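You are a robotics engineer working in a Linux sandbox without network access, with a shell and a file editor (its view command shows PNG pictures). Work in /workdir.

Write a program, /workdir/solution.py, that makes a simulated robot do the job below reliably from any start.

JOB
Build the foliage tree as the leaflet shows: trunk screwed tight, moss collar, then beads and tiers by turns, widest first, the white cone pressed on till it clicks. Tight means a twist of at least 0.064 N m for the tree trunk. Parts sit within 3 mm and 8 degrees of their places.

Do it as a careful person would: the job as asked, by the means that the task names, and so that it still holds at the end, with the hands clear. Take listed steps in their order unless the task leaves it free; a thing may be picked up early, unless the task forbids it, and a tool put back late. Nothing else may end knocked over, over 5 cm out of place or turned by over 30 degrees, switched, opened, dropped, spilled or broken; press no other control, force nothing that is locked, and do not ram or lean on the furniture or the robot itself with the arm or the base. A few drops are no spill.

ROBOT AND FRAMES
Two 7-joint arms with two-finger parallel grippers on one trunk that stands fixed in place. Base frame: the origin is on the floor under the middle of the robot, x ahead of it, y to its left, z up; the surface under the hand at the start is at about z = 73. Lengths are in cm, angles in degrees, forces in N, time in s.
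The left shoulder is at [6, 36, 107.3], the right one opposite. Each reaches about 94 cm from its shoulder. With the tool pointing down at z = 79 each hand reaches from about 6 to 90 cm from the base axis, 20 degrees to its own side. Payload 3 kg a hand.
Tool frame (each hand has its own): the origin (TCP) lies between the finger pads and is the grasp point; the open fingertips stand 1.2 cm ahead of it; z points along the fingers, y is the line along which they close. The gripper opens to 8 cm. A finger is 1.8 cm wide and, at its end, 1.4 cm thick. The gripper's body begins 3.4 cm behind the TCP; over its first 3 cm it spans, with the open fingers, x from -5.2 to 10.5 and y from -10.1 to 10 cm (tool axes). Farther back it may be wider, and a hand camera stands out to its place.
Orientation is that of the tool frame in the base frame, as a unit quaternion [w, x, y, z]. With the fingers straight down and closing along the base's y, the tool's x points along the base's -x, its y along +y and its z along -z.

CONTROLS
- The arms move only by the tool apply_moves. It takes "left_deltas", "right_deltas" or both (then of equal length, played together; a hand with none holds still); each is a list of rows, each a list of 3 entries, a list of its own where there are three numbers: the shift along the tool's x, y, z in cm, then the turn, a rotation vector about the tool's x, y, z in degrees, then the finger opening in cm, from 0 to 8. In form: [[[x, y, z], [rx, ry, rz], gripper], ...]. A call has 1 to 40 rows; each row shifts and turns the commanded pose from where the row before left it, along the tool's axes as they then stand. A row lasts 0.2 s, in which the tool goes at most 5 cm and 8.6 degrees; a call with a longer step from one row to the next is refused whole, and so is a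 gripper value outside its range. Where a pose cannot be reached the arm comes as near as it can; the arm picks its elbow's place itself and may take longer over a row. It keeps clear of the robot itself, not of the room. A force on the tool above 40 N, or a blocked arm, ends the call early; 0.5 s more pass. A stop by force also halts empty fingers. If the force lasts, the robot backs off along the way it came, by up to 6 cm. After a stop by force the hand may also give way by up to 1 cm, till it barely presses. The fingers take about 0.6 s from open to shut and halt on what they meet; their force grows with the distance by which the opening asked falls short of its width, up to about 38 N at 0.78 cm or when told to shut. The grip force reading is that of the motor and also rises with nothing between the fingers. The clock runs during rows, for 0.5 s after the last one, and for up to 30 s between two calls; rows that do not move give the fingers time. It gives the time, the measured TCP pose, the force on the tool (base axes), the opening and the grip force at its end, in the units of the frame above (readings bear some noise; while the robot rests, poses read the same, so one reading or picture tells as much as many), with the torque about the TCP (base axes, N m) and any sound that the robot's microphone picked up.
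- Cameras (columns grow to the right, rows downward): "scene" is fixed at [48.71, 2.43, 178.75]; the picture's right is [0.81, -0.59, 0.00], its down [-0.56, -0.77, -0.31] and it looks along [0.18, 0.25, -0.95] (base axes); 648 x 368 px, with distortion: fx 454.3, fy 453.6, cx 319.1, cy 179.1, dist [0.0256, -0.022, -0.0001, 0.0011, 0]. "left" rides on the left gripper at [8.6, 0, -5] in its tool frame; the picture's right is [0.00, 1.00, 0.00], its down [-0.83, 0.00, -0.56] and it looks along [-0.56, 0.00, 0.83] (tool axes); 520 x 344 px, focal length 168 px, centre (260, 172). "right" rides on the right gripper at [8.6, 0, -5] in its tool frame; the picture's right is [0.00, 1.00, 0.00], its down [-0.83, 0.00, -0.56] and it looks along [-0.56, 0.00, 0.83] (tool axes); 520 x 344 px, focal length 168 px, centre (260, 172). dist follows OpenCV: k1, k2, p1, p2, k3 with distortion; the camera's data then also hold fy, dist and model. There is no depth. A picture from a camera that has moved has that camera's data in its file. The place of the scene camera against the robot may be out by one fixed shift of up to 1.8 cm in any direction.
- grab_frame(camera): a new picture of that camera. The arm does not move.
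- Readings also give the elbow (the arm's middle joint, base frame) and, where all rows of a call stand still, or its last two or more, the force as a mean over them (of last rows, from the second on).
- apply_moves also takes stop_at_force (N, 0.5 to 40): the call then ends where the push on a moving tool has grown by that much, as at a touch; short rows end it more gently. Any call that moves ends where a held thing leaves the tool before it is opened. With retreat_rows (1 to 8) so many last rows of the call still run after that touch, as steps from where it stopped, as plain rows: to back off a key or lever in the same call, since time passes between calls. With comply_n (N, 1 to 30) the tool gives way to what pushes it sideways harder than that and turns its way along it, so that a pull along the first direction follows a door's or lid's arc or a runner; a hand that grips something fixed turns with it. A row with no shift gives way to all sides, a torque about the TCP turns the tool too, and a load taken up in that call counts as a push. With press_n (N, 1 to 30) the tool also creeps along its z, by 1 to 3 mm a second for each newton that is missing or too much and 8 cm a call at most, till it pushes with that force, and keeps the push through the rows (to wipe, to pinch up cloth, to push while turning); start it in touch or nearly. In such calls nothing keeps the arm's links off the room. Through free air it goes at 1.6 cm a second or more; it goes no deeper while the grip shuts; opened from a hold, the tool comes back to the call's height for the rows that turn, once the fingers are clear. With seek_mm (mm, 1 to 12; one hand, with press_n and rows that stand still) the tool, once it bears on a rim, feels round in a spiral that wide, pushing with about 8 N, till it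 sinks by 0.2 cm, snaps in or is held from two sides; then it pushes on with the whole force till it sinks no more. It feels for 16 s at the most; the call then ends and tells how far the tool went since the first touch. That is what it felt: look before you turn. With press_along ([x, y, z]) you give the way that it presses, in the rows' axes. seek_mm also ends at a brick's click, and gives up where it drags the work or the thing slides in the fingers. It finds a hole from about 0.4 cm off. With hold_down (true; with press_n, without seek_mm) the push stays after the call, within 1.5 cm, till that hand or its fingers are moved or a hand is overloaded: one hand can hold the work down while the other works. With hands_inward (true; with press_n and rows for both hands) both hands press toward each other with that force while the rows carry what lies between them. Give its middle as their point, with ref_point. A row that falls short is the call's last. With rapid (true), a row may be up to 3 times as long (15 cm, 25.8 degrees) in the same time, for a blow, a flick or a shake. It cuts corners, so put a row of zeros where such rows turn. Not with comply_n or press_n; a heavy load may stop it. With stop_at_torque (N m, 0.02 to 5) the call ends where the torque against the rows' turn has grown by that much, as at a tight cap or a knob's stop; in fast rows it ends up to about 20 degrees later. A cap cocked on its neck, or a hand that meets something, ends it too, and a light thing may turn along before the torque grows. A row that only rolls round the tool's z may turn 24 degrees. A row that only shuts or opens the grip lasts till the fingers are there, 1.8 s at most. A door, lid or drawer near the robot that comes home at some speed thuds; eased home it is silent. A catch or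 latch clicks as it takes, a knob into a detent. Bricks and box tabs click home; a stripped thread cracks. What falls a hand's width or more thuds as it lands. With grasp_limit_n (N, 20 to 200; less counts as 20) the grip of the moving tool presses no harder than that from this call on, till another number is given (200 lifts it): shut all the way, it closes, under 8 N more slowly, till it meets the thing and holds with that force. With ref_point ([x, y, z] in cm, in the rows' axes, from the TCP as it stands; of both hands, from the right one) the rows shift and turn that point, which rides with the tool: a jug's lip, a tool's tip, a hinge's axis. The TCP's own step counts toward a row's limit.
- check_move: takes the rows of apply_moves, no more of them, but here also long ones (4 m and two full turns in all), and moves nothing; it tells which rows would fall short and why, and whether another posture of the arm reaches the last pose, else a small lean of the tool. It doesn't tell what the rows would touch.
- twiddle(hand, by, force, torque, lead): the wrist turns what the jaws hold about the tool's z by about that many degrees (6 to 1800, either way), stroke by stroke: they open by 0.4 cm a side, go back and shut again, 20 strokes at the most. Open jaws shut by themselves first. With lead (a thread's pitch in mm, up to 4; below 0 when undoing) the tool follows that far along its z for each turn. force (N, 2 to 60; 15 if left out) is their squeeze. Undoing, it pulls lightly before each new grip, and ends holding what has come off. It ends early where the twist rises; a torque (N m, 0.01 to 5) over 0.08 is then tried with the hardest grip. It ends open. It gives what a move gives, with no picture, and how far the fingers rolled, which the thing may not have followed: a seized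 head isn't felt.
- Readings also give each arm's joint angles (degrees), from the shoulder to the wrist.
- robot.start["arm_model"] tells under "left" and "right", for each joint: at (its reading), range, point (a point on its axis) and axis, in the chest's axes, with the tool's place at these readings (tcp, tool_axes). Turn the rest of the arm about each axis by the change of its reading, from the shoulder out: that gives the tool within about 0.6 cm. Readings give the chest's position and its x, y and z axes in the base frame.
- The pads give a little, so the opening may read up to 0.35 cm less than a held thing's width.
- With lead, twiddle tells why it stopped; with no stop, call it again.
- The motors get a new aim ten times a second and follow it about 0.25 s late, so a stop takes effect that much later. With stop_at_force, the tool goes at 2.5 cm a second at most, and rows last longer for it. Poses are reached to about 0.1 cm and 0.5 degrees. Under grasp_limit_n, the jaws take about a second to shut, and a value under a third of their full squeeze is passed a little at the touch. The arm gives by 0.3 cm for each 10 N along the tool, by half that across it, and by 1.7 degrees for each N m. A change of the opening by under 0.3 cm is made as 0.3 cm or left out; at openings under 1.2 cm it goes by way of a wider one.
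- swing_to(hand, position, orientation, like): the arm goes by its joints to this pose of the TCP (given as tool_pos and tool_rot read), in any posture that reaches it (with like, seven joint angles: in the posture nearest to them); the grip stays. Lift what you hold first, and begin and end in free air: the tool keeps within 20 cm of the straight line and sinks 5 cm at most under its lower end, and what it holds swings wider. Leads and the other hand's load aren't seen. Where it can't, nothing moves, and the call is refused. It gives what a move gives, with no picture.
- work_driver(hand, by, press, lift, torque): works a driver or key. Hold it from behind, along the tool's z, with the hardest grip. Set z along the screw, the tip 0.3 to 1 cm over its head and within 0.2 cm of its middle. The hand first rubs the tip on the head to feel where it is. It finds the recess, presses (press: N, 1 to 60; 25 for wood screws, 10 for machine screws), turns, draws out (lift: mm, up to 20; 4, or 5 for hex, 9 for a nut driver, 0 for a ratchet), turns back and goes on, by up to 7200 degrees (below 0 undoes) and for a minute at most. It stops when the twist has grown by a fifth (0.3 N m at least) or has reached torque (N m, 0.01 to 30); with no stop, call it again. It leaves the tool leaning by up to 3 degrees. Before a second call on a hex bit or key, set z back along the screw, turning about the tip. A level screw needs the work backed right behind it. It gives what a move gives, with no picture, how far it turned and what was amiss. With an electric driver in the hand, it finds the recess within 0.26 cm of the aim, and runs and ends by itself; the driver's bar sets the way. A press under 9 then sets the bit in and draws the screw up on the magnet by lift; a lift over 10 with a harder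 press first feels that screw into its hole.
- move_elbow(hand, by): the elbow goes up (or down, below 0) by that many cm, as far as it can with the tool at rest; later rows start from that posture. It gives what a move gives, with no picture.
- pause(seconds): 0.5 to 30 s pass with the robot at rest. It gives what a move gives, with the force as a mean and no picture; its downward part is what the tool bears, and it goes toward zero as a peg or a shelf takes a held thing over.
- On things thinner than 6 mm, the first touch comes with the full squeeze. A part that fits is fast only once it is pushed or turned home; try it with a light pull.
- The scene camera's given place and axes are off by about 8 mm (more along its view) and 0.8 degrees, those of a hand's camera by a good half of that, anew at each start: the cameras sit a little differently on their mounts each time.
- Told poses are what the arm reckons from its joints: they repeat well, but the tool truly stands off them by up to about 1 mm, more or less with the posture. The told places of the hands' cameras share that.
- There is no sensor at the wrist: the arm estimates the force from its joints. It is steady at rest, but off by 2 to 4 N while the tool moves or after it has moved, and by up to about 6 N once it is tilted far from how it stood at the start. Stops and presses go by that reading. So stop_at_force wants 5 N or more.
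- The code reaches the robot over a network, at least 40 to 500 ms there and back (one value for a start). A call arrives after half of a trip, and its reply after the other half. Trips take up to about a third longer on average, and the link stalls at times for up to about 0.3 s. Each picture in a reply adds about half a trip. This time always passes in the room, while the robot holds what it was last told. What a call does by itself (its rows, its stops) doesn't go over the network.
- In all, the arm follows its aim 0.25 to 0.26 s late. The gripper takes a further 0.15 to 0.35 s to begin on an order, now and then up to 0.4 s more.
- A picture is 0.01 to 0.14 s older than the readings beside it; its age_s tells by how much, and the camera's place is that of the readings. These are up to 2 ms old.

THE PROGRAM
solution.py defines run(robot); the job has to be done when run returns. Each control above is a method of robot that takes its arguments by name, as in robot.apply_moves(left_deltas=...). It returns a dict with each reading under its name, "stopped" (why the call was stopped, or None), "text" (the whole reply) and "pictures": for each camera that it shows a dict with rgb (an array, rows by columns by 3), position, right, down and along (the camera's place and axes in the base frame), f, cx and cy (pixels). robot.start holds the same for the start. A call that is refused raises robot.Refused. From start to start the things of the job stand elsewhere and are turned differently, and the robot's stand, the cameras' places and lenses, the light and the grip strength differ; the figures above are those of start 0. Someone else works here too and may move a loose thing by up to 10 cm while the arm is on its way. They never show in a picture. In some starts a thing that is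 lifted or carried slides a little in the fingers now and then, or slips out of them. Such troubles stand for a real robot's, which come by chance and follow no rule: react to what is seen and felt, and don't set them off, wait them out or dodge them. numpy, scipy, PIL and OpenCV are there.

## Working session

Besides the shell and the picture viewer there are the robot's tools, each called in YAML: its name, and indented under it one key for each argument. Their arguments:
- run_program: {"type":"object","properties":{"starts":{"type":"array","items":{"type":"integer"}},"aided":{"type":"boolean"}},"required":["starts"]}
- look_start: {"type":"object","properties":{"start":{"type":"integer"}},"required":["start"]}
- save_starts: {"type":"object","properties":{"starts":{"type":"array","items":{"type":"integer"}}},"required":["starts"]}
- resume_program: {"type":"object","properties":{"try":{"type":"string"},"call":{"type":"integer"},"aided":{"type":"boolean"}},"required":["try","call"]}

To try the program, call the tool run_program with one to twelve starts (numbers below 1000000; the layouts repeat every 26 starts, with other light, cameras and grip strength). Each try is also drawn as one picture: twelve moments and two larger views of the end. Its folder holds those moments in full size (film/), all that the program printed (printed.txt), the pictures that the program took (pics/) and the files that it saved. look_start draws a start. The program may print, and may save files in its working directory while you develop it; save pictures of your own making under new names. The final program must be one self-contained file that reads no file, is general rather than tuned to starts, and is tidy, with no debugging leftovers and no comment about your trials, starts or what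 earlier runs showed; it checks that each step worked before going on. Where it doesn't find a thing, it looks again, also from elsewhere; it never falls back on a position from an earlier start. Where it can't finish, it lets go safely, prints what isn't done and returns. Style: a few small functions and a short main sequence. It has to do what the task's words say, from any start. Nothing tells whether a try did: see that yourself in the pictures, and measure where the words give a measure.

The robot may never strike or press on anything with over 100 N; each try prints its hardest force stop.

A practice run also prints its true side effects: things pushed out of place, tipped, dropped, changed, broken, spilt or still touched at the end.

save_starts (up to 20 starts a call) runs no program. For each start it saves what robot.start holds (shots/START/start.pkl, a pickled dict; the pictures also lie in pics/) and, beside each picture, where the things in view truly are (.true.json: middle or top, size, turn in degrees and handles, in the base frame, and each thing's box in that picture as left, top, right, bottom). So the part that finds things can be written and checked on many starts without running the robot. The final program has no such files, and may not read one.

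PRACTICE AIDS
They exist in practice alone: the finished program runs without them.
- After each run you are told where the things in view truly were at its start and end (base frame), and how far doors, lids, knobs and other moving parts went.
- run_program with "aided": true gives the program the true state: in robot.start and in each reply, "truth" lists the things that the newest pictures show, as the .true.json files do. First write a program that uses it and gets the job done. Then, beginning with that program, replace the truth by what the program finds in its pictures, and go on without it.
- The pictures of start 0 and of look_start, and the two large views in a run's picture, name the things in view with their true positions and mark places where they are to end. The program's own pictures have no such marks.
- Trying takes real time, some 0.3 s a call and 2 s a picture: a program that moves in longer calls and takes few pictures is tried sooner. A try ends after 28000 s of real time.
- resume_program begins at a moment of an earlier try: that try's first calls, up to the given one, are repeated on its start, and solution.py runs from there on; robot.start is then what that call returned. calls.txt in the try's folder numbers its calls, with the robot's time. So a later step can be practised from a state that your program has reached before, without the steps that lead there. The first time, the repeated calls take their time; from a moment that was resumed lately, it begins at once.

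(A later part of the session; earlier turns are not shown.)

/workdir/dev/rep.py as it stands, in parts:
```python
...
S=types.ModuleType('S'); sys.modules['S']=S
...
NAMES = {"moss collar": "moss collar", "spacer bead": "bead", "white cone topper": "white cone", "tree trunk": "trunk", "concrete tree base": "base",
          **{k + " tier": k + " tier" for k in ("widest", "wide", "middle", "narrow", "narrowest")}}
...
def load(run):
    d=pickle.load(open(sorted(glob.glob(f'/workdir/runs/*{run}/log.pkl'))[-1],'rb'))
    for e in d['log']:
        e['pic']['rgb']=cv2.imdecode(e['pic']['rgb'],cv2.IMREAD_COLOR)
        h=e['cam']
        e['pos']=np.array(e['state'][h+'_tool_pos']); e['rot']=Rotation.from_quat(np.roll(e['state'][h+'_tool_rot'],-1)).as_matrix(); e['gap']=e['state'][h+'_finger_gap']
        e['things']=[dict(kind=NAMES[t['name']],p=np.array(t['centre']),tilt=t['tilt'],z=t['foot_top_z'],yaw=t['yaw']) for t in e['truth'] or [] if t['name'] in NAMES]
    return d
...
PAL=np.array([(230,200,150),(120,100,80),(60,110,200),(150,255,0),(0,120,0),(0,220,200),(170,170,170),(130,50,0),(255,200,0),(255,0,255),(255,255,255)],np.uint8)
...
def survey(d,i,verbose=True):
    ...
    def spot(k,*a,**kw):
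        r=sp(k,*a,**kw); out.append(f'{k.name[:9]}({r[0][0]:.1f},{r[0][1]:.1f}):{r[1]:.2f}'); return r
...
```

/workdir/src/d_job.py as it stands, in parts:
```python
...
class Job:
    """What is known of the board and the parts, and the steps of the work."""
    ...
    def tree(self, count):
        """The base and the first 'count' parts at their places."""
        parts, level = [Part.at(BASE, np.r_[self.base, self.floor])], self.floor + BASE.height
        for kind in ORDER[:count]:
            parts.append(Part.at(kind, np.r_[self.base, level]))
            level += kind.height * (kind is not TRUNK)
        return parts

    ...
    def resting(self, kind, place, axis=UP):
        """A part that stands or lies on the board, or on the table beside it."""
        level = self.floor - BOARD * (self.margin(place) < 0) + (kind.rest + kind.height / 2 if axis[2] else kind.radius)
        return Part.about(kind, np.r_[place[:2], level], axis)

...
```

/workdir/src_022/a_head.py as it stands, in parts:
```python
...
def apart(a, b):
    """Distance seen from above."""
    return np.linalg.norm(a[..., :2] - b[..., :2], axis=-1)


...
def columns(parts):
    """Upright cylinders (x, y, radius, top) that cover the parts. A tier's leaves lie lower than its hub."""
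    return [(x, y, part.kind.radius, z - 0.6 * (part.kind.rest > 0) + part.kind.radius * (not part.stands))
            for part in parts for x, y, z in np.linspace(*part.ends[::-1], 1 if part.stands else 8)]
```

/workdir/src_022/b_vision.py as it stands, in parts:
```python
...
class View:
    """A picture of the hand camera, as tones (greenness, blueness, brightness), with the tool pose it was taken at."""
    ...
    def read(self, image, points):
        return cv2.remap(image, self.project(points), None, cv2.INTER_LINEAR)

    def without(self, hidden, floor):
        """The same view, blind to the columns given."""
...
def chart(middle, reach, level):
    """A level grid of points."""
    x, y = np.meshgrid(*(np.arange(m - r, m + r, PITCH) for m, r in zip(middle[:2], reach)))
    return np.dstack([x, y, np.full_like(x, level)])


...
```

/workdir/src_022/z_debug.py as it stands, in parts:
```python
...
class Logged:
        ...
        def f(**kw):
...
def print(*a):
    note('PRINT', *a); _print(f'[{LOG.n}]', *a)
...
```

```bash
cd /workdir/dev; cat > t50.py <<'EOF'
from rep import *
import re,os
for r in sorted(glob.glob('/workdir/runs/0[12]*_start*')):
    if not os.path.exists(r+'/notes.txt') or int(os.path.basename(r)[:3])<15: continue
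    N=open(r+'/notes.txt').read().split('\n')
    ev=[]
    for k,l in enumerate(N):
        m=re.match(r'  #(\d+) \S+ (\w+) (\S+) \[([^\]]*)\]',l)
        if m: last=(int(m[1]),m[2],np.array(eval(m[4])))
        if m and 'held thing left' in l: ev.append((*last,'real'))
        if l.startswith('PRINT TEST DROP'): ev.append((*last,'test'))
    if not ev: continue
    d=pickle.load(open(r+'/log.pkl','rb')); L=d['log']
    for n,how,pos,kind in ev:
        a=[e for e in L if e['n']<n and e['tag'].startswith('survey')][-3:]; b=[e for e in L if e['n']>n and e['tag'].startswith('survey')][:3]
        name=[f['kind'] for f in d['fits'] if f['tag'].endswith('take') and L[f['pic']]['n']<n]
        if not b or not name or not b[0]['truth']: continue
        name=name[-1]
        def lst(es): return [(np.array(t['centre']),t['tilt']) for e in es for t in e['truth'] if NAMES.get(t['name'])==name]
        new=[(p,t) for p,t in lst(b) if min([np.linalg.norm(p-q) for q,_ in lst(a)]+[9])>0.4]
        if new and S.apart(new[0][0],np.array([67.7,27.5]))<0.5 and kind=='test': continue
        print(os.path.basename(r)[:3],r.split('start')[1],kind,how,name[:9],'from',pos.round(0),*(('to',new[0][0],'tilt',new[0][1],'d %.0f'%S.apart(new[0][0],pos),'axis %.0f'%S.apart(new[0][0],np.array([67.7,27.5]))) if new else ('?',)))
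EOF
python t50.py | sort -k5,5 -s
```

```text
015 101 real apply bead from [ 65.  -2. 103.] to [65.6 -2.  74.7] tilt 0 d 0 axis 30
017 115 real apply bead from [80. 33. 98.] ?
017 115 real apply bead from [85. 22. 97.] ?
017 2 test apply bead from [80. 27. 96.] ?
017 4 real apply bead from [85. 23. 78.] ?
017 4 real apply bead from [86. 23. 77.] ?
017 5 test apply bead from [65.  4. 99.] to [64.9  4.2 74.7] tilt 0 d 0 axis 23
018 114 real swing bead from [ 67.  56. 103.] to [66.3 56.9 74.7] tilt 0 d 1 axis 29
018 114 real apply bead from [72.  3. 96.] ?
018 115 real apply bead from [87. 35. 95.] to [81.  41.8 76.1] tilt 28 d 9 axis 20
018 2 real apply bead from [80. 22. 85.] ?
018 2 test apply bead from [80. 22. 85.] ?
018 4 real swing bead from [ 77.  14. 103.] to [77.  14.6 75.2] tilt 25 d 1 axis 16
018 5 test apply bead from [65.  4. 98.] to [65.3  4.  74.7] tilt 0 d 0 axis 24
022 2 test apply bead from [ 80.  22. 101.] ?
022 219 test apply bead from [ 80.  22. 102.] ?
022 226 test apply bead from [68. 28. 99.] to [67.9 36.4 74.7] tilt 0 d 8 axis 9
022 226 test apply bead from [68. 28. 98.] to [100.7  70.3  74.2] tilt 90 d 53 axis 54
022 226 test apply bead from [68. 28. 98.] to [89.2 83.8 74.2] tilt 90 d 59 axis 60
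022 5 test apply bead from [80. 27. 90.] ?
022 5 test apply bead from [79. 33. 99.] ?
022 5 test apply bead from [ 80.  22. 101.] ?
022 5 test apply bead from [72.  3. 96.] ?
022 5 test apply bead from [80. 22. 94.] ?
023 241 real apply bead from [65.  4. 85.] to [64.9  4.2 74.7] tilt 0 d 0 axis 23
023 242 test apply bead from [68. 28. 98.] to [75.1  1.3 74.7] tilt 180 d 27 axis 27
023 242 real swing bead from [ 72.   3. 103.] to [75.1  1.3 74.7] tilt 180 d 3 axis 27
023 242 test apply bead from [ 68.  28. 102.] ?
023 244 real apply bead from [69. -3. 89.] to [69.  -3.2 74.7] tilt 0 d 0 axis 31
023 249 real swing bead from [ 78.  19. 102.] to [70.3 34.7 74.7] tilt 0 d 18 axis 8
022 9 test apply middle ti from [82. 11. 94.] ?
018 114 real swing moss coll from [ 68.  28. 103.] to [73.2 17.  74.6] tilt 0 d 13 axis 12
018 4 test apply moss coll from [67. 40. 91.] ?
022 9 test apply narrow ti from [80. 43. 99.] ?
022 230 test apply narrowest from [68. 28. 99.] to [65.8 35.6 75.2] tilt 0 d 8 axis 8
022 230 real apply narrowest from [ 68.  28. 103.] to [65.8 35.6 75.2] tilt 0 d 8 axis 8
022 230 real swing narrowest from [ 69.  40. 103.] to [68.6 40.6 75.2] tilt 0 d 1 axis 13
022 9 test apply narrowest from [69. 50. 98.] ?
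022 9 real apply narrowest from [ 69.  50. 103.] ?
018 0 test apply trunk from [68. 16. 97.] ?
018 1 test apply trunk from [68. 27. 99.] to [68.9 26.9 85.7] tilt 0 d 1 axis 1
018 2 test apply trunk from [ 68.  26. 100.] to [78.6 17.1 74.9] tilt 90 d 14 axis 15
022 10 test apply trunk from [ 67.  16. 101.] ?
022 2 test apply trunk from [68. 27. 99.] to [71.  17.9 77.1] tilt 111 d 9 axis 10
022 2 real apply trunk from [65. 66. 91.] to [65.6 64.7 81.7] tilt 0 d 1 axis 37
022 206 test apply trunk from [68. 25. 97.] to [67.9 25.2 85.7] tilt 0 d 0 axis 2
023 240 test apply trunk from [ 65.  28. 102.] to [65.5 28.1 85.7] tilt 0 d 0 axis 2
023 241 test apply trunk from [ 66.  28. 102.] to [65.4 27.7 85.7] tilt 0 d 0 axis 2
023 241 real apply trunk from [ 68.  27. 101.] to [79.8 21.8 74.9] tilt 90 d 13 axis 13
023 242 test apply trunk from [ 65.  27. 102.] to [65.3 27.1 85.7] tilt 0 d 0 axis 2
023 243 real apply trunk from [68. 16. 98.] to [67.7 14.2 83.3] tilt 15 d 2 axis 13
017 2 test apply white con from [86. 31. 94.] to [86.5 30.6 76.2] tilt 0 d 0 axis 19
018 119 real apply white con from [65. -3. 91.] to [55.8 -6.3 74. ] tilt 95 d 10 axis 36
018 2 test apply white con from [65. -4. 92.] to [65.4 -3.9 76.2] tilt 0 d 0 axis 31
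018 4 test apply white con from [85. 31. 96.] ?
018 5 test apply white con from [85. 30. 97.] to [78.6 35.4 75.1] tilt 90 d 8 axis 13
022 2 test apply white con from [68. 59. 98.] to [68.5 59.2 76.2] tilt 0 d 0 axis 32
022 219 test apply white con from [68. 27. 98.] to [73.  17.8 75.1] tilt 90 d 10 axis 11
022 226 real apply white con from [67. 59. 94.] to [69.3 61.2 75.1] tilt 90 d 3 axis 34
022 5 test apply white con from [85. 30. 96.] to [83.3 33.2 75.1] tilt 95 d 4 axis 17
022 9 test apply white con from [68. 60. 98.] to [68.2 59.8 76.2] tilt 0 d 0 axis 32
023 242 real apply white con from [ 86.  30. 103.] to [93.4 23.2 74. ] tilt 95 d 11 axis 26
023 243 real swing white con from [ 69.  51. 103.] to [82.8 51.1 75.1] tilt 95 d 14 axis 28
017 116 real apply wide tier from [84. -4. 91.] ?
022 206 real apply wide tier from [ 84.  -4. 103.] ?
022 226 real apply wide tier from [84. -3. 90.] ?
022 226 real swing wide tier from [ 83.   2. 104.] to [83.5  4.7 76.1] tilt 11 d 3 axis 28
022 5 real apply wide tier from [ 84.  -4. 103.] ?
022 9 test apply wide tier from [84. -3. 95.] ?
023 242 real apply wide tier from [84. -3. 90.] ?
023 244 real apply wide tier from [68. 27. 98.] to [67.7 27.4 83.4] tilt 0 d 0 axis 0
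022 9 test apply widest ti from [83. 58. 93.] ?
023 246 real swing widest ti from [ 68.  27. 103.] to [67.6 27.5 80.5] tilt 0 d 0 axis 0
023 249 real swing widest ti from [ 75.  35. 104.] to [73.5 33.3 77.8] tilt 22 d 2 axis 8
```

```bash
cd /workdir/dev; grep -E "^SURVEY" /workdir/runs/023_start249/notes.txt | sed -n '3,5p;10,12p' | sed -E 's/.*(moss coll|narrowest)\([^ ]* (bead.*)/\2/' | cut -c1-250; cat > t51.py <<'EOF'
from rep import *
import os
for r in sorted(glob.glob('/workdir/runs/0[12]*_start*')):
    if not os.path.exists(r+'/log.pkl') or int(os.path.basename(r)[:3])<15: continue
    d=pickle.load(open(r+'/log.pkl','rb')); L=[e for e in d['log'] if e['truth']]
    # moves of parts between two pictures with no grip in between
    prev=None; out=[]
    S_=[e for e in L if e['tag'].startswith('survey')]
    for a,b in zip(S_[:-3:3],S_[3::3]):
        A=[(NAMES[t['name']],np.array(t['centre'])) for t in a['truth'] if t['name'] in NAMES]; B=[(NAMES[t['name']],np.array(t['centre'])) for t in b['truth'] if t['name'] in NAMES]
        gone=[(n,p) for n,p in A if min([np.linalg.norm(p-q) for m,q in B if m==n]+[99])>2]
        came=[(n,p) for n,p in B if min([np.linalg.norm(p-q) for m,q in A if m==n]+[99])>2]
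        took=[(f['kind'],f['ends'][0]) for f in d['fits'] if f['tag'].endswith('take') and a['n']<d['log'][f['pic']]['n']<b['n'] and f['score']>0.55]
        for n,p in gone:
            if any(k==n and S.apart(p,q)<3 for k,q in took): continue
            for m,q in came:
                if m==n and S.apart(p,q)<11: out.append(f"{n[:8]} {p[:2]}->{q[:2]} done{a['done']} ax{S.apart(q,np.array([67.7,27.5])):.0f} took {[k[:6] for k,_ in took]}")
    if out: print(os.path.basename(r),*out[:2],sep=' | ')
EOF
python t51.py | cut -c1-200
```

```text
bead(72.3,3.0):0.63 bead(79.5,27.5):0.63 bead(79.8,21.8):0.58 bead(79.5,33.5):0.46 bead(70.5,9.2):0.43 white con(67.0,58.2):0.54
bead(64.0,7.8):0.72 bead(72.3,3.2):0.64 bead(79.5,27.5):0.61 bead(79.5,33.2):0.44 bead(70.5,9.2):0.42 white con(67.0,58.2):0.55
bead(64.0,7.8):0.71 bead(70.3,9.2):0.70 bead(77.0,18.0):0.66 bead(72.3,3.2):0.64 bead(70.3,34.8):0.17 [stray bead(70.3,34.8):0.16 []] white con(67.0,58.2):0.56
bead(64.0,7.8):0.67 bead(72.3,3.0):0.65 bead(77.0,18.0):0.64 bead(70.3,9.0):0.48 bead(70.0,34.8):0.30 [stray bead(70.0,35.0):0.32 [70.02 35.   74.45]] white con(67.0,58.2):0.52
bead(64.0,7.8):0.71 bead(77.0,18.0):0.70 bead(72.3,3.2):0.65 bead(70.3,9.2):0.48 bead(70.3,34.8):0.22 [stray bead(70.0,35.2):0.24 []] white con(67.3,58.2):0.53
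bead(64.0,7.8):0.70 bead(72.3,3.0):0.65 bead(70.3,9.0):0.47 bead(70.3,34.8):0.25 [stray bead(70.0,35.0):0.25 []] white con(67.0,58.2):0.53
015_start101 | moss col [67.2 40. ]->[73.8 34.6] done0 ax9 took []
015_start104 | trunk [68.9 27.8]->[76.4 19.8] done0 ax12 took []
017_start0 | bead [79.7 33.3]->[73.  39.2] done0 ax13 took ['bead']
017_start5 | bead [86.3 23.7]->[76.7 26. ] done0 ax9 took []
018_start0 | narrowes [69.2 50. ]->[70.4 44.4] done11 ax17 took []
018_start1 | white co [65.4 -3.6]->[66.7 -6.3] done4 ax34 took ['bead']
018_start114 | white co [64.9 -3. ]->[63.9 -5.8] done4 ax34 took ['bead']
018_start115 | bead [79.7 33.3]->[87.2 35.6] done0 ax21 took ['bead'] | bead [87.2 35.6]->[81.  41.8] done0 ax20 took []
018_start117 | narrow t [79.7 42.7]->[85.7 37.3] done0 ax20 took ['bead'] | white co [66.3 -7.2]->[ 63.6 -10.1] done6 ax38 took ['bead']
018_start119 | narrow t [79.7 42.7]->[85.9 41.3] done0 ax23 took ['bead']
018_start2 | moss col [67.2 40. ]->[71.5 35.8] done0 ax9 took []
018_start3 | moss col [67.2 40. ]->[71.9 37.6] done0 ax11 took []
022_start10 | bead [70.2  9. ]->[65.9 12.2] done4 ax15 took []
022_start115 | bead [79.7 21.7]->[74.6 22.9] done0 ax8 took []
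022_start117 | white co [69.3 58.8]->[70.8 56.1] done10 ax29 took ['bead'] | white co [70.8 56.1]->[68.5 56.2] done12 ax29 took []
022_start230 | bead [79.7 21.7]->[73.  18.1] done0 ax11 took [] | moss col [67.6 27.5]->[68.1 25.1] done11 ax2 took ['narrow']
023_start242 | moss col [67.2 40. ]->[72.6 36.2] done0 ax10 took []
023_start243 | bead [79.7 33.3]->[75.4 36.2] done0 ax12 took ['bead']
023_start249 | bead [79.7 33.3]->[70.3 34.7] done0 ax8 took ['bead'] | trunk [66.2 -5.2]->[68.7 -3.1] done0 ax31 took []
```

```bash
cd /workdir/dev; cat > t52.py <<'EOF'
from rep import *
import sys
rows=[]
for n,i,c in (('023_start249',32,(70.3,34.7)),('023_start249',73,(70.3,34.7)),('022_start115',None,(74.6,22.9))):
    d=load(n); L=d['log']
    if i is None: i=[k for k,e in enumerate(L) if e['tag'].startswith('survey') and any(t['kind']=='bead' and S.apart(t['p'],np.array(c))<0.5 for t in e['things'])][2]
    j=survey(d,i,False); hidden=S.columns(j.tree(j.done)+[p for p in j.loose if p.kind is S.TRUNK])+j.holder
    g=S.chart(c,(8,8),74.8); row=[]
    for v,e in zip(j.views,L[i-2:i+1]):
        w=v.without(hidden,j.floor); rgb=v.read(e['pic']['rgb'],g); col=v.read(PAL[v.colour],g); op=w.read(w.open,g)[...,None]
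        row+=[rgb,np.uint8(col*(0.4+0.6*op))]
    rows.append(np.hstack([cv2.resize(r[::-1,::-1],None,fx=4,fy=4,interpolation=cv2.INTER_NEAREST) for r in row]))
cv2.imwrite('/workdir/pics/v.png',np.vstack(rows)[...,::-1])
EOF
python t52.py
```

```text
(no output)
```

View /workdir/pics/v.png

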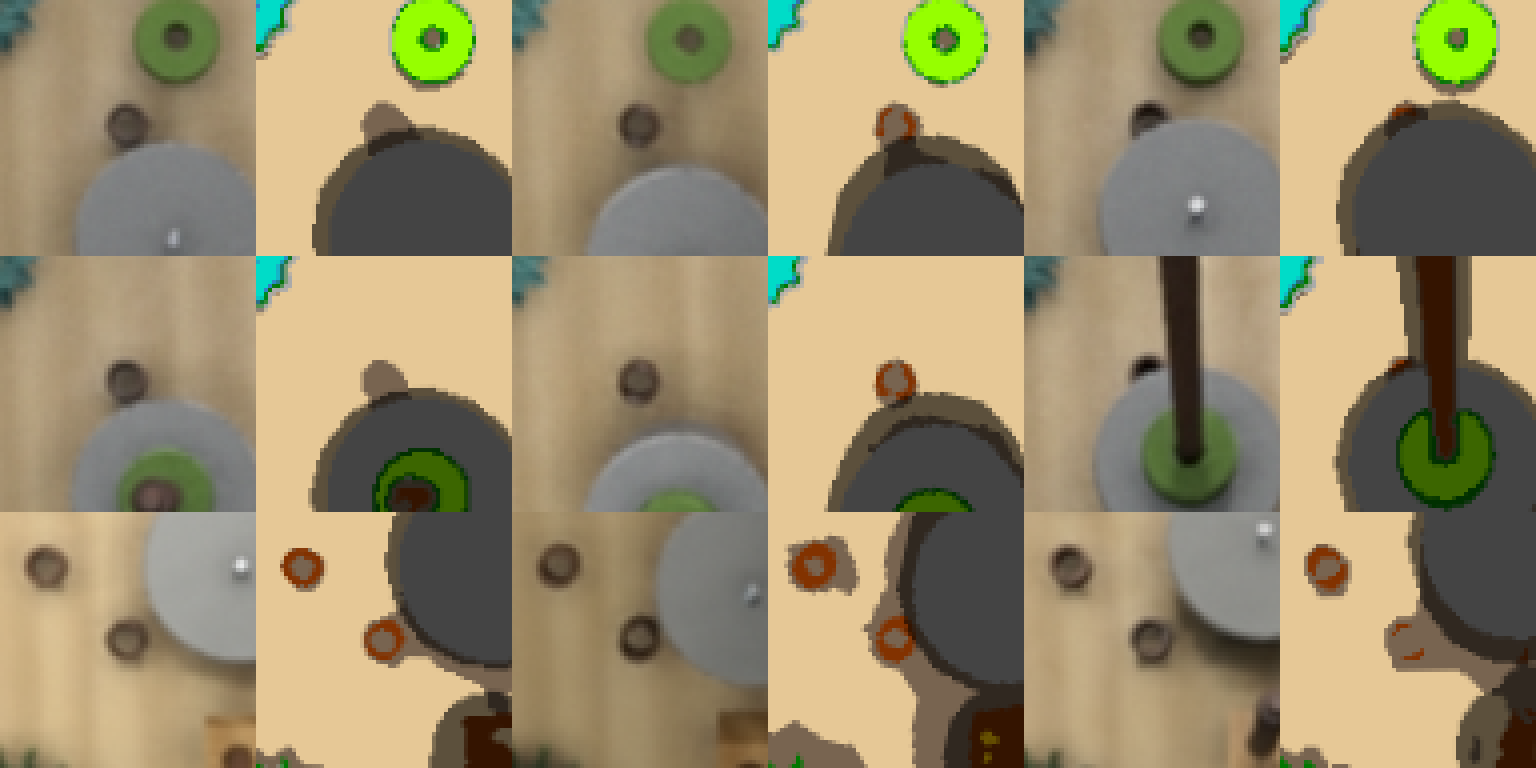

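```bash
cd /workdir/dev; cat > t53.py <<'EOF'
from rep import *
import os,sys
W=(0,0.35,0.5,0.7)
res={w:([],[]) for w in W}
for r in sorted(glob.glob('/workdir/runs/02[23]_start*')):
    n=os.path.basename(r); d=load(n); L=d['log']
    idx=[i for i,e in enumerate(L) if e['tag'].startswith('survey')][5::3]
    for i in idx[0:16:3]:
        if L[i]['done']>10 or not all(e['tag'].startswith('survey') for e in L[i-2:i+1]): continue
        try: j=survey(d,i,False)
        except S.Setback: continue
        T=[]
        for e in L[i-2:i+1]:
            T+=[t['p'] for t in e['things'] if t['kind']=='bead' and S.apart(t['p'],np.array([67.7,27.5]))>3 and all(S.apart(t['p'],q)>.5 for q in T)]
        j.loose=[p for p in j.loose if p.kind is not S.BEAD and p.kind is not S.CONE]
        hidden=S.columns(j.tree(j.done)+[p for p in j.loose if p.kind is S.TRUNK])+j.holder+[(*p.foot[:2],0.8,j.floor+2) for p in j.loose if p.kind in S.TIERS]
        base=list(j.loose)
        for w in W:
            S.View.shows=lambda self,c:(np.isin(self.colour,[list(S.COLOURS).index(x) for x in c])+w*(c==('brown',))*(self.colour==1))*self.open
            j.loose=list(base); got=[]
            for k in range(len(T)+1):
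                f,s=S.Job.spot(j,S.BEAD,[0.7],hidden); j.loose.append(j.resting(S.BEAD,f))
                ok=any(S.apart(f,q)<1 for q in T); res[w][0 if ok else 1].append((round(s,2),n[-8:],i,f[:2].round(0).tolist()))
for w in W:
    print(w,len(res[w][0]),'true',sorted(res[w][0])[:7],'\n   false',sorted(res[w][1])[::-1][:7])
EOF
time python t53.py
```

```text
0 549 true [(np.float64(0.16), 'start249', 32, [70.0, 35.0]), (np.float64(0.22), 'start249', 73, [70.0, 35.0]), (np.float64(0.38), 'start239', 55, [66.0, 65.0]), (np.float64(0.39), 'start239', 79, [66.0, 65.0]), (np.float64(0.39), 'start239', 127, [66.0, 65.0]), (np.float64(0.4), 'start239', 33, [66.0, 65.0]), (np.float64(0.4), 'start243', 32, [75.0, 36.0])] 
   false [(np.float64(0.69), '_start10', 53, [65.0, 20.0]), (np.float64(0.68), '_start10', 15, [65.0, 21.0]), (np.float64(0.63), '_start10', 124, [64.0, 19.0]), (np.float64(0.58), '_start10', 33, [86.0, -10.0]), (np.float64(0.56), '_start10', 33, [68.0, 20.0]), (np.float64(0.55), '_start10', 77, [62.0, -7.0]), (np.float64(0.5), 'start242', 70, [69.0, 14.0])]
0.35 550 true [(np.float64(0.39), 'start242', 113, [70.0, 9.0]), (np.float64(0.41), 'start249', 32, [70.0, 35.0]), (np.float64(0.42), 'start249', 51, [70.0, 35.0]), (np.float64(0.43), 'start244', 102, [72.0, 3.0]), (np.float64(0.47), 'start249', 73, [70.0, 35.0]), (np.float64(0.48), 'start239', 33, [66.0, 65.0]), (np.float64(0.48), 'start239', 79, [66.0, 65.0])] 
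   false [(np.float64(0.69), '_start10', 53, [65.0, 20.0]), (np.float64(0.68), '_start10', 15, [65.0, 21.0]), (np.float64(0.63), '_start10', 124, [64.0, 19.0]), (np.float64(0.54), '_start10', 33, [86.0, -10.0]), (np.float64(0.53), '_start10', 77, [62.0, -7.0]), (np.float64(0.53), '_start10', 33, [64.0, 22.0]), (np.float64(0.39), 'start230', 15, [65.0, 21.0])]
0.5 549 true [(np.float64(0.33), 'start242', 113, [70.0, 9.0]), (np.float64(0.33), 'start244', 102, [72.0, 3.0]), (np.float64(0.44), '2_start2', 121, [72.0, 3.0]), (np.float64(0.45), 'start242', 70, [70.0, 9.0]), (np.float64(0.49), 'start242', 15, [70.0, 9.0]), (np.float64(0.49), 'start242', 89, [70.0, 9.0]), (np.float64(0.5), 'start242', 113, [72.0, 3.0])] 
   false [(np.float64(0.69), '_start10', 53, [65.0, 20.0]), (np.float64(0.67), '_start10', 15, [65.0, 21.0]), (np.float64(0.63), '_start10', 124, [64.0, 19.0]), (np.float64(0.53), '_start10', 33, [86.0, -10.0]), (np.float64(0.52), '_start10', 77, [62.0, -7.0]), (np.float64(0.52), '_start10', 33, [64.0, 22.0]), (np.float64(0.47), '_start10', 77, [77.0, 10.0])]
0.7 545 true [(np.float64(0.44), 'start242', 89, [70.0, 9.0]), (np.float64(0.47), 'start242', 15, [70.0, 9.0]), (np.float64(0.48), 'start244', 54, [70.0, 9.0]), (np.float64(0.5), '2_start2', 73, [70.0, 8.0]), (np.float64(0.5), 'start242', 113, [73.0, 2.0]), (np.float64(0.51), '2_start2', 51, [70.0, 9.0]), (np.float64(0.51), 'start242', 55, [70.0, 9.0])] 
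   false [(np.float64(0.69), '_start10', 53, [65.0, 20.0]), (np.float64(0.67), '_start10', 15, [65.0, 21.0]), (np.float64(0.63), '_start10', 124, [64.0, 19.0]), (np.float64(0.55), '_start10', 33, [80.0, -8.0]), (np.float64(0.53), 'start249', 97, [65.0, 20.0]), (np.float64(0.53), 'start244', 54, [65.0, 20.0]), (np.float64(0.53), 'start230', 53, [65.0, 21.0])]
real	4m22.240s
user	4m21.253s
sys	0m0.624s
```

```bash
cd /workdir; wc -l src/*.py; cat src/a_head.py src/b_vision.py
```

```text
  101 src/a_head.py
  150 src/b_vision.py
  165 src/c_motion.py
  511 src/d_job.py
   25 src/y_drops.py
  102 src/z_debug.py
 1054 total
"""Builds the foliage tree with the left arm, guided by that hand's camera. Lengths in cm, angles in degrees."""
from collections import namedtuple
from contextlib import suppress
from copy import copy
from itertools import islice, product

import cv2
import numpy as np
from scipy.optimize import least_squares
from scipy.spatial.transform import Rotation
from scipy.stats import qmc

UP = np.array([0.0, 0.0, 1.0])
LEVEL = np.eye(3)[:2]


class Setback(Exception):
    """A step that went wrong; a fresh look at the board may mend it."""


class OutOfReach(Setback):
    """The arm has no posture for what is wanted."""


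def require(condition, complaint):
    if not condition:
        raise Setback(complaint)


def unit(vector):
    return vector / np.linalg.norm(vector)


def bearing(vector):
    return np.degrees(np.arctan2(vector[1], vector[0]))


def compass(bearings):
    """Level unit vectors."""
    angles = np.radians(bearings)
    return np.stack([np.cos(angles), np.sin(angles), 0 * angles], -1)


def apart(a, b):
    """Distance seen from above."""
    return np.linalg.norm(a[..., :2] - b[..., :2], axis=-1)


# ------------------------------------------------------------------------------------------------------------ the kit

# All parts are round. rest: how high the foot (of a tier, its hub's) stands over the board; width: between the
# fingers; tips: the fingertips' level over the foot; profile: (radius, level) along the part's surface.
Kind = namedtuple("Kind", "name colours radius height rest width tips profile")


def drum(radius, height, bevel):
    return (0, 0), (radius - bevel, 0), (radius, bevel), (radius, height - bevel), (radius - bevel, height), (0, height)


def tier(name, colour, radius, rest):
    return Kind(name + " tier", (colour,), radius, 1.4, rest, 3.0, 0.8, ((1.4, 1.35), (0.86, 1.35), (0.86, 0.4)))


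BASE = Kind("base", ("grey", "lime", "brown"), 5.6, 4.0, 0, 11.2, 0, ((0, 0), (4.45, 0), (5.7, 3.5), (5.4, 4), (0, 4)))
TRUNK = Kind("trunk", ("brown",), 0.8, 15.2, 0, 1.6, 11.4,
             ((0, 0), (0.76, 0), (0.76, 13.85), (0.62, 14), (0.36, 14), (0.36, 15.1), (0.26, 15.2), (0, 15.2)))
TIP, FOOT = ((0.76, 11.5),) + TRUNK.profile[2:], ((0, 0), (0.66, 0), (0.76, 0.1), (0.76, 2))  # the trunk's ends
COLLAR = Kind("moss collar", ("lime",), 2.7, 1.0, 0, 5.4, 0.2, drum(2.7, 1.0, 0.17))
BEAD = Kind("bead", ("brown",), 1.3, 1.2, 0, 2.6, 0.2, drum(1.3, 1.2, 0.17))
TIERS = (tier("widest", "green", 7.5, 0.9), tier("wide", "teal", 6.4, 0.3), tier("middle", "green", 5.3, 0.9),
         tier("narrow", "teal", 4.3, 0.3), tier("narrowest", "green", 3.3, 0.8))
CROWN = TIERS[0]._replace(colours=("green", "teal", "brown"))
CONE = Kind("white cone", ("gold",), 1.05, 4.2, 0, 2.1, 0.2, ((0, 0), (0.9, 0), (1, 0.1), (1, 3.3), (0.6, 4.1), (0, 4.2)))
ORDER = (TRUNK, COLLAR) + tuple(kind for each in TIERS for kind in (BEAD, each)) + (CONE,)
TABLE = 73.0
BOARD, HOLDER, STUD, SHOULDER = 1.1, 3.0, 1.4, 14.0  # heights; the last is where the trunk narrows to a pin


class Part(namedtuple("Part", "kind ends")):
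    """A part with the middles of its foot and top."""

    foot = property(lambda self: self.ends[0])
    middle = property(lambda self: self.ends.mean(0))
    axis = property(lambda self: unit(self.ends[1] - self.ends[0]))
    stands = property(lambda self: self.axis[2] > 0.7)

    @classmethod
    def at(cls, kind, foot, axis=UP):
        return cls(kind, foot + np.outer([0, kind.height], axis))

    @classmethod
    def about(cls, kind, middle, axis):
        return cls.at(kind, middle - kind.height / 2 * axis, axis)


def columns(parts):
    """Upright cylinders (x, y, radius, top) that cover the parts. A tier's leaves lie lower than its hub."""
    return [(x, y, part.kind.radius, z - 0.6 * (part.kind.rest > 0) + part.kind.radius * (not part.stands))
            for part in parts for x, y, z in np.linspace(*part.ends[::-1], 1 if part.stands else 8)]


# ------------------------------------------------------------------------------------------------------------- vision

# Tones (see View) less that of the board's wood.
COLOURS = {"wood": (0, 0, 0.02), "shade": (0.06, 0.05, -0.3), "table": (1.05, 0.49, -0.16), "lime": (1, -0.4, -0.03),
           "green": (0.8, 0, -0.32), "teal": (1.5, 0.2, -0.12), "grey": (0.36, 0.22, -0.08),
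           "brown": (-0.35, 0, -0.42), "gold": (-0.45, -0.5, -0.26)}
WOOD = np.array([-0.36, -0.28, 2.58])
PITCH = 0.25
SCATTER = np.r_[np.zeros((1, 5)), 2 * qmc.Halton(5, scramble=False).random(1500) - 1]


class View:
    """A picture of the hand camera, as tones (greenness, blueness, brightness), with the tool pose it was taken at."""

    def __init__(self, picture, pos, rot, mount):
        red, green, blue = np.log(cv2.GaussianBlur(picture["rgb"].astype(np.float32), (0, 0), 0.6) + 12).T
        self.tone = np.ascontiguousarray(np.array([3 * (green - red), blue - green, green / 2]).T)
        self.focal, self.centre = picture["f"], np.array([picture["cx"], picture["cy"]]) - 0.5
        self.pos, self.rot = pos, rot
        self.remount(mount)
        self.open = np.ones(self.tone.shape[:2], np.float32)
        self.open[int(self.project(pos + rot @ [1.3, 0, 1.6])[1]):] = 0  # the fingers

    def remount(self, mount):
        """Set the camera's place and turn (a rotation vector) in the tool frame."""
        self.eye, self.axes = self.pos + self.rot @ mount[:3], self.rot @ Rotation.from_rotvec(mount[3:]).as_matrix()

    def project(self, points):
        seen = (points - self.eye) @ self.axes
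        return (self.focal * seen[..., :2] / seen[..., 2:].clip(0.1) + self.centre).astype(np.float32)

    def read(self, image, points):
        return cv2.remap(image, self.project(points), None, cv2.INTER_LINEAR)

    def without(self, hidden, floor):
        """The same view, blind to the columns given."""
        view = copy(self)
        view.open = self.open.copy()
        for x, y, radius, top in hidden:
            rims = np.concatenate([[x, y, z] + (radius + 0.5) * compass(np.arange(0, 360, 24)) for z in (floor, top)])
            cv2.fillConvexPoly(view.open, cv2.convexHull(self.project(rims).astype(np.int32)), 0)
        return view

    def name_colours(self, wood):
        self.colour = np.argmin([np.sum((self.tone - wood - tone) ** 2, 2) for tone in COLOURS.values()], 0)

    def shows(self, colours):
        return np.isin(self.colour, [list(COLOURS).index(name) for name in colours]) * self.open


def chart(middle, reach, level):
    """A level grid of points."""
    x, y = np.meshgrid(*(np.arange(m - r, m + r, PITCH) for m, r in zip(middle[:2], reach)))
    return np.dstack([x, y, np.full_like(x, level)])


def likeness(views, kind, grid, span=0.0, heading=0.0):
    """For each grid point: the share of the kind's colours on a disc (drawn out by span), less that around it."""
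    radius = max(0.92 * kind.radius, 0.8)
    x, y = (chart((0, 0), [span + radius + 2] * 2, 0)[1:, 1:, :2] @ compass([heading, heading + 90])[:, :2].T).T
    out = np.hypot((np.abs(x) - span).clip(0), y).T - radius
    seen = sum(view.read(view.open, grid) for view in views)
    share = sum(view.read(view.shows(kind.colours), grid) for view in views) / np.maximum(seen, min(2, len(views)))
    inside, around = out < 0, (out > 0.3) & (out < 1.6)
    return cv2.filter2D(share, -1, inside / inside.sum() - around / around.sum())


def rim_colour(views, part, wood):
    """The colour that shows beside the trunk where the part should be."""
    radius, level, sides = (0.95, 0.6, np.arange(0, 51, 10)) if part.kind is CONE else (1.05, 0.9, np.arange(30, 81, 10))
    rims = (part.foot + level * UP + radius * compass(bearing(view.eye - part.foot) + np.array([sides, -sides])) for view in views)
    tone = np.median([view.read(view.tone, rim) for view, rim in zip(views, rims)], (0, 1, 2)) - wood
    return min(("grey", "lime", "green", "brown", "gold"), key=lambda name: np.linalg.norm(tone - COLOURS[name]))


def strokes(part, eye):
    """The part's outline as seen from eye, in short strokes: offsets from its axis, levels (0 to 1) and weights."""
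    height = (eye - part.foot) @ part.axis
    out = eye - part.foot - height * part.axis
    profile, along = np.array(part.kind.profile, float), np.linspace(0, 1, 7)
    rise = np.diff(profile, axis=0)
    # A band of the surface faces the eye where swing * cos(angle) + lift > 0.
    swing, lift = rise[:, 1] * np.linalg.norm(out), -rise[:, 0] * (height - profile[:-1, 1]) - rise[:, 1] * profile[:-1, 0]
    lines, weights = [], []
    for i, (radius, level) in enumerate(profile[:-1]):
        for angle in (np.arange(8 if i else 0)[:, None] + along) * np.pi / 4:
            before, after = swing[i - 1:i + 1, None] * np.cos(angle[1:] - np.pi / 48) + lift[i - 1:i + 1, None] > 0
            lines.append(np.broadcast_arrays(radius, level, angle))
            weights.append(((before | after) if part.kind in TIERS else (before ^ after)) * radius * np.pi / 4)
        pieces = int(1 + np.hypot(*rise[i]) / 2) if swing[i] > abs(lift[i]) else 0
        for share in (np.arange(pieces)[:, None] + along) / max(pieces, 1):
            for side in (-1, 1):
                lines.append([*(profile[i] + share[:, None] * rise[i]).T, np.full(7, side * np.arccos(-lift[i] / swing[i]))])
                weights.append(np.full(6, np.hypot(*rise[i]) / pieces))
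    shown = np.sum(weights, 1) > 0
    radius, level, angle = np.array(lines)[shown].transpose(1, 0, 2)[..., None]
    offsets = radius * (np.cos(angle) * unit(out) + np.sin(angle) * np.cross(part.axis, unit(out)))
    return offsets, level / part.kind.height, np.array(weights)[shown] / np.sum(weights)


def contrast(view, part, tries, gap):
    """How strongly the tone changes across the outline, with the part's ends at each of the tries."""
    offsets, levels, weights = strokes(part, view.eye)
    run = np.diff(view.project(part.foot + levels * (part.ends[1] - part.foot) + offsets), axis=1).reshape(-1, 2)
    across = np.float32(gap * run[:, ::-1] * [1, -1] / (np.linalg.norm(run, axis=1, keepdims=True) + 1e-6))
    offsets, levels = ((a[:, 1:] + a[:, :-1]).reshape(-1, a.shape[2]) / 2 for a in (offsets, levels))
    pixels = view.project(tries[:, :1] + levels * (tries[:, 1:] - tries[:, :1]) + offsets)
    one, other = (cv2.remap(view.tone, pixels + side * across, None, cv2.INTER_LINEAR, borderMode=cv2.BORDER_REPLICATE)
                  for side in (1, -1))
    step = (one - other).reshape(len(tries), *weights.shape, 3)
    step *= weights[..., None] / np.sqrt(np.linalg.norm(step, axis=3, keepdims=True) + 1e-3)
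    return np.linalg.norm(step.sum(2), axis=2).sum(1)


def fit(views, part, shifts=(), tilt=0.0, pivot=0.5, profile=None):
    """Shift and tilt (by up to that slope) the part till its outline lies on the views' edges. Returns it with a score."""
    kind, across = part.kind, np.linalg.svd([part.axis])[2][1:]
    ways = np.array([np.outer([1, 1], way) for way in shifts]
                    + [np.outer([-pivot, 1 - pivot], tilt * kind.height * way) for way in across if tilt])
    part = Part(kind._replace(profile=profile or kind.profile), part.ends)
    for spread, gap, count in ((1, 2.2, 300 * len(ways)), (0.3, 1.5, 400), (0.1, 1.5, 200), (0.03, 1.5, 200)):
        tries = part.ends + spread * np.tensordot(SCATTER[:count, :len(ways)], ways, 1)
        score = np.mean([contrast(view, part, tries, gap) for view in views], 0)
        part = Part(part.kind, tries[score.argmax()])
    return Part.about(kind, part.middle, part.axis), score.max()


def solve_mount(views, target, mount):
    """The camera's true mount, from views of one part whose level is known, and how far the views disagree."""
    told = mount
    for reach in (1.2, 0.3, 0.15):
        seen = []
        for view in views:
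            found, score = fit([view], target, [*(reach * LEVEL), reach / 2 * unit(view.eye - target.foot)])
            require(score > 0.4, f"the {target.kind.name} has gone from its place")
            seen.append((found.middle - view.eye) @ view.axes)

        def misfit(guess):
            for view in views:
                view.remount(guess[:6])
            due = np.array([(np.r_[guess[6:], target.middle[2]] - view.eye) @ view.axes for view in views])
            range_due, range_seen = (np.linalg.norm(points, axis=1, keepdims=True) for points in (due, seen))
            return np.r_[np.ravel(due / range_due - seen / range_seen) / 0.002, np.log(range_due / range_seen)[:, 0] / 0.01,
                         (guess[:6] - told) / np.repeat([0.5, 0.008], 3)]

        best = least_squares(misfit, np.r_[mount, target.foot[:2]], loss="soft_l1").x
        mount, target, worst = best[:6], Part.at(target.kind, np.r_[best[6:], target.foot[2]]), np.abs(misfit(best)).max()
    return mount, worst
```

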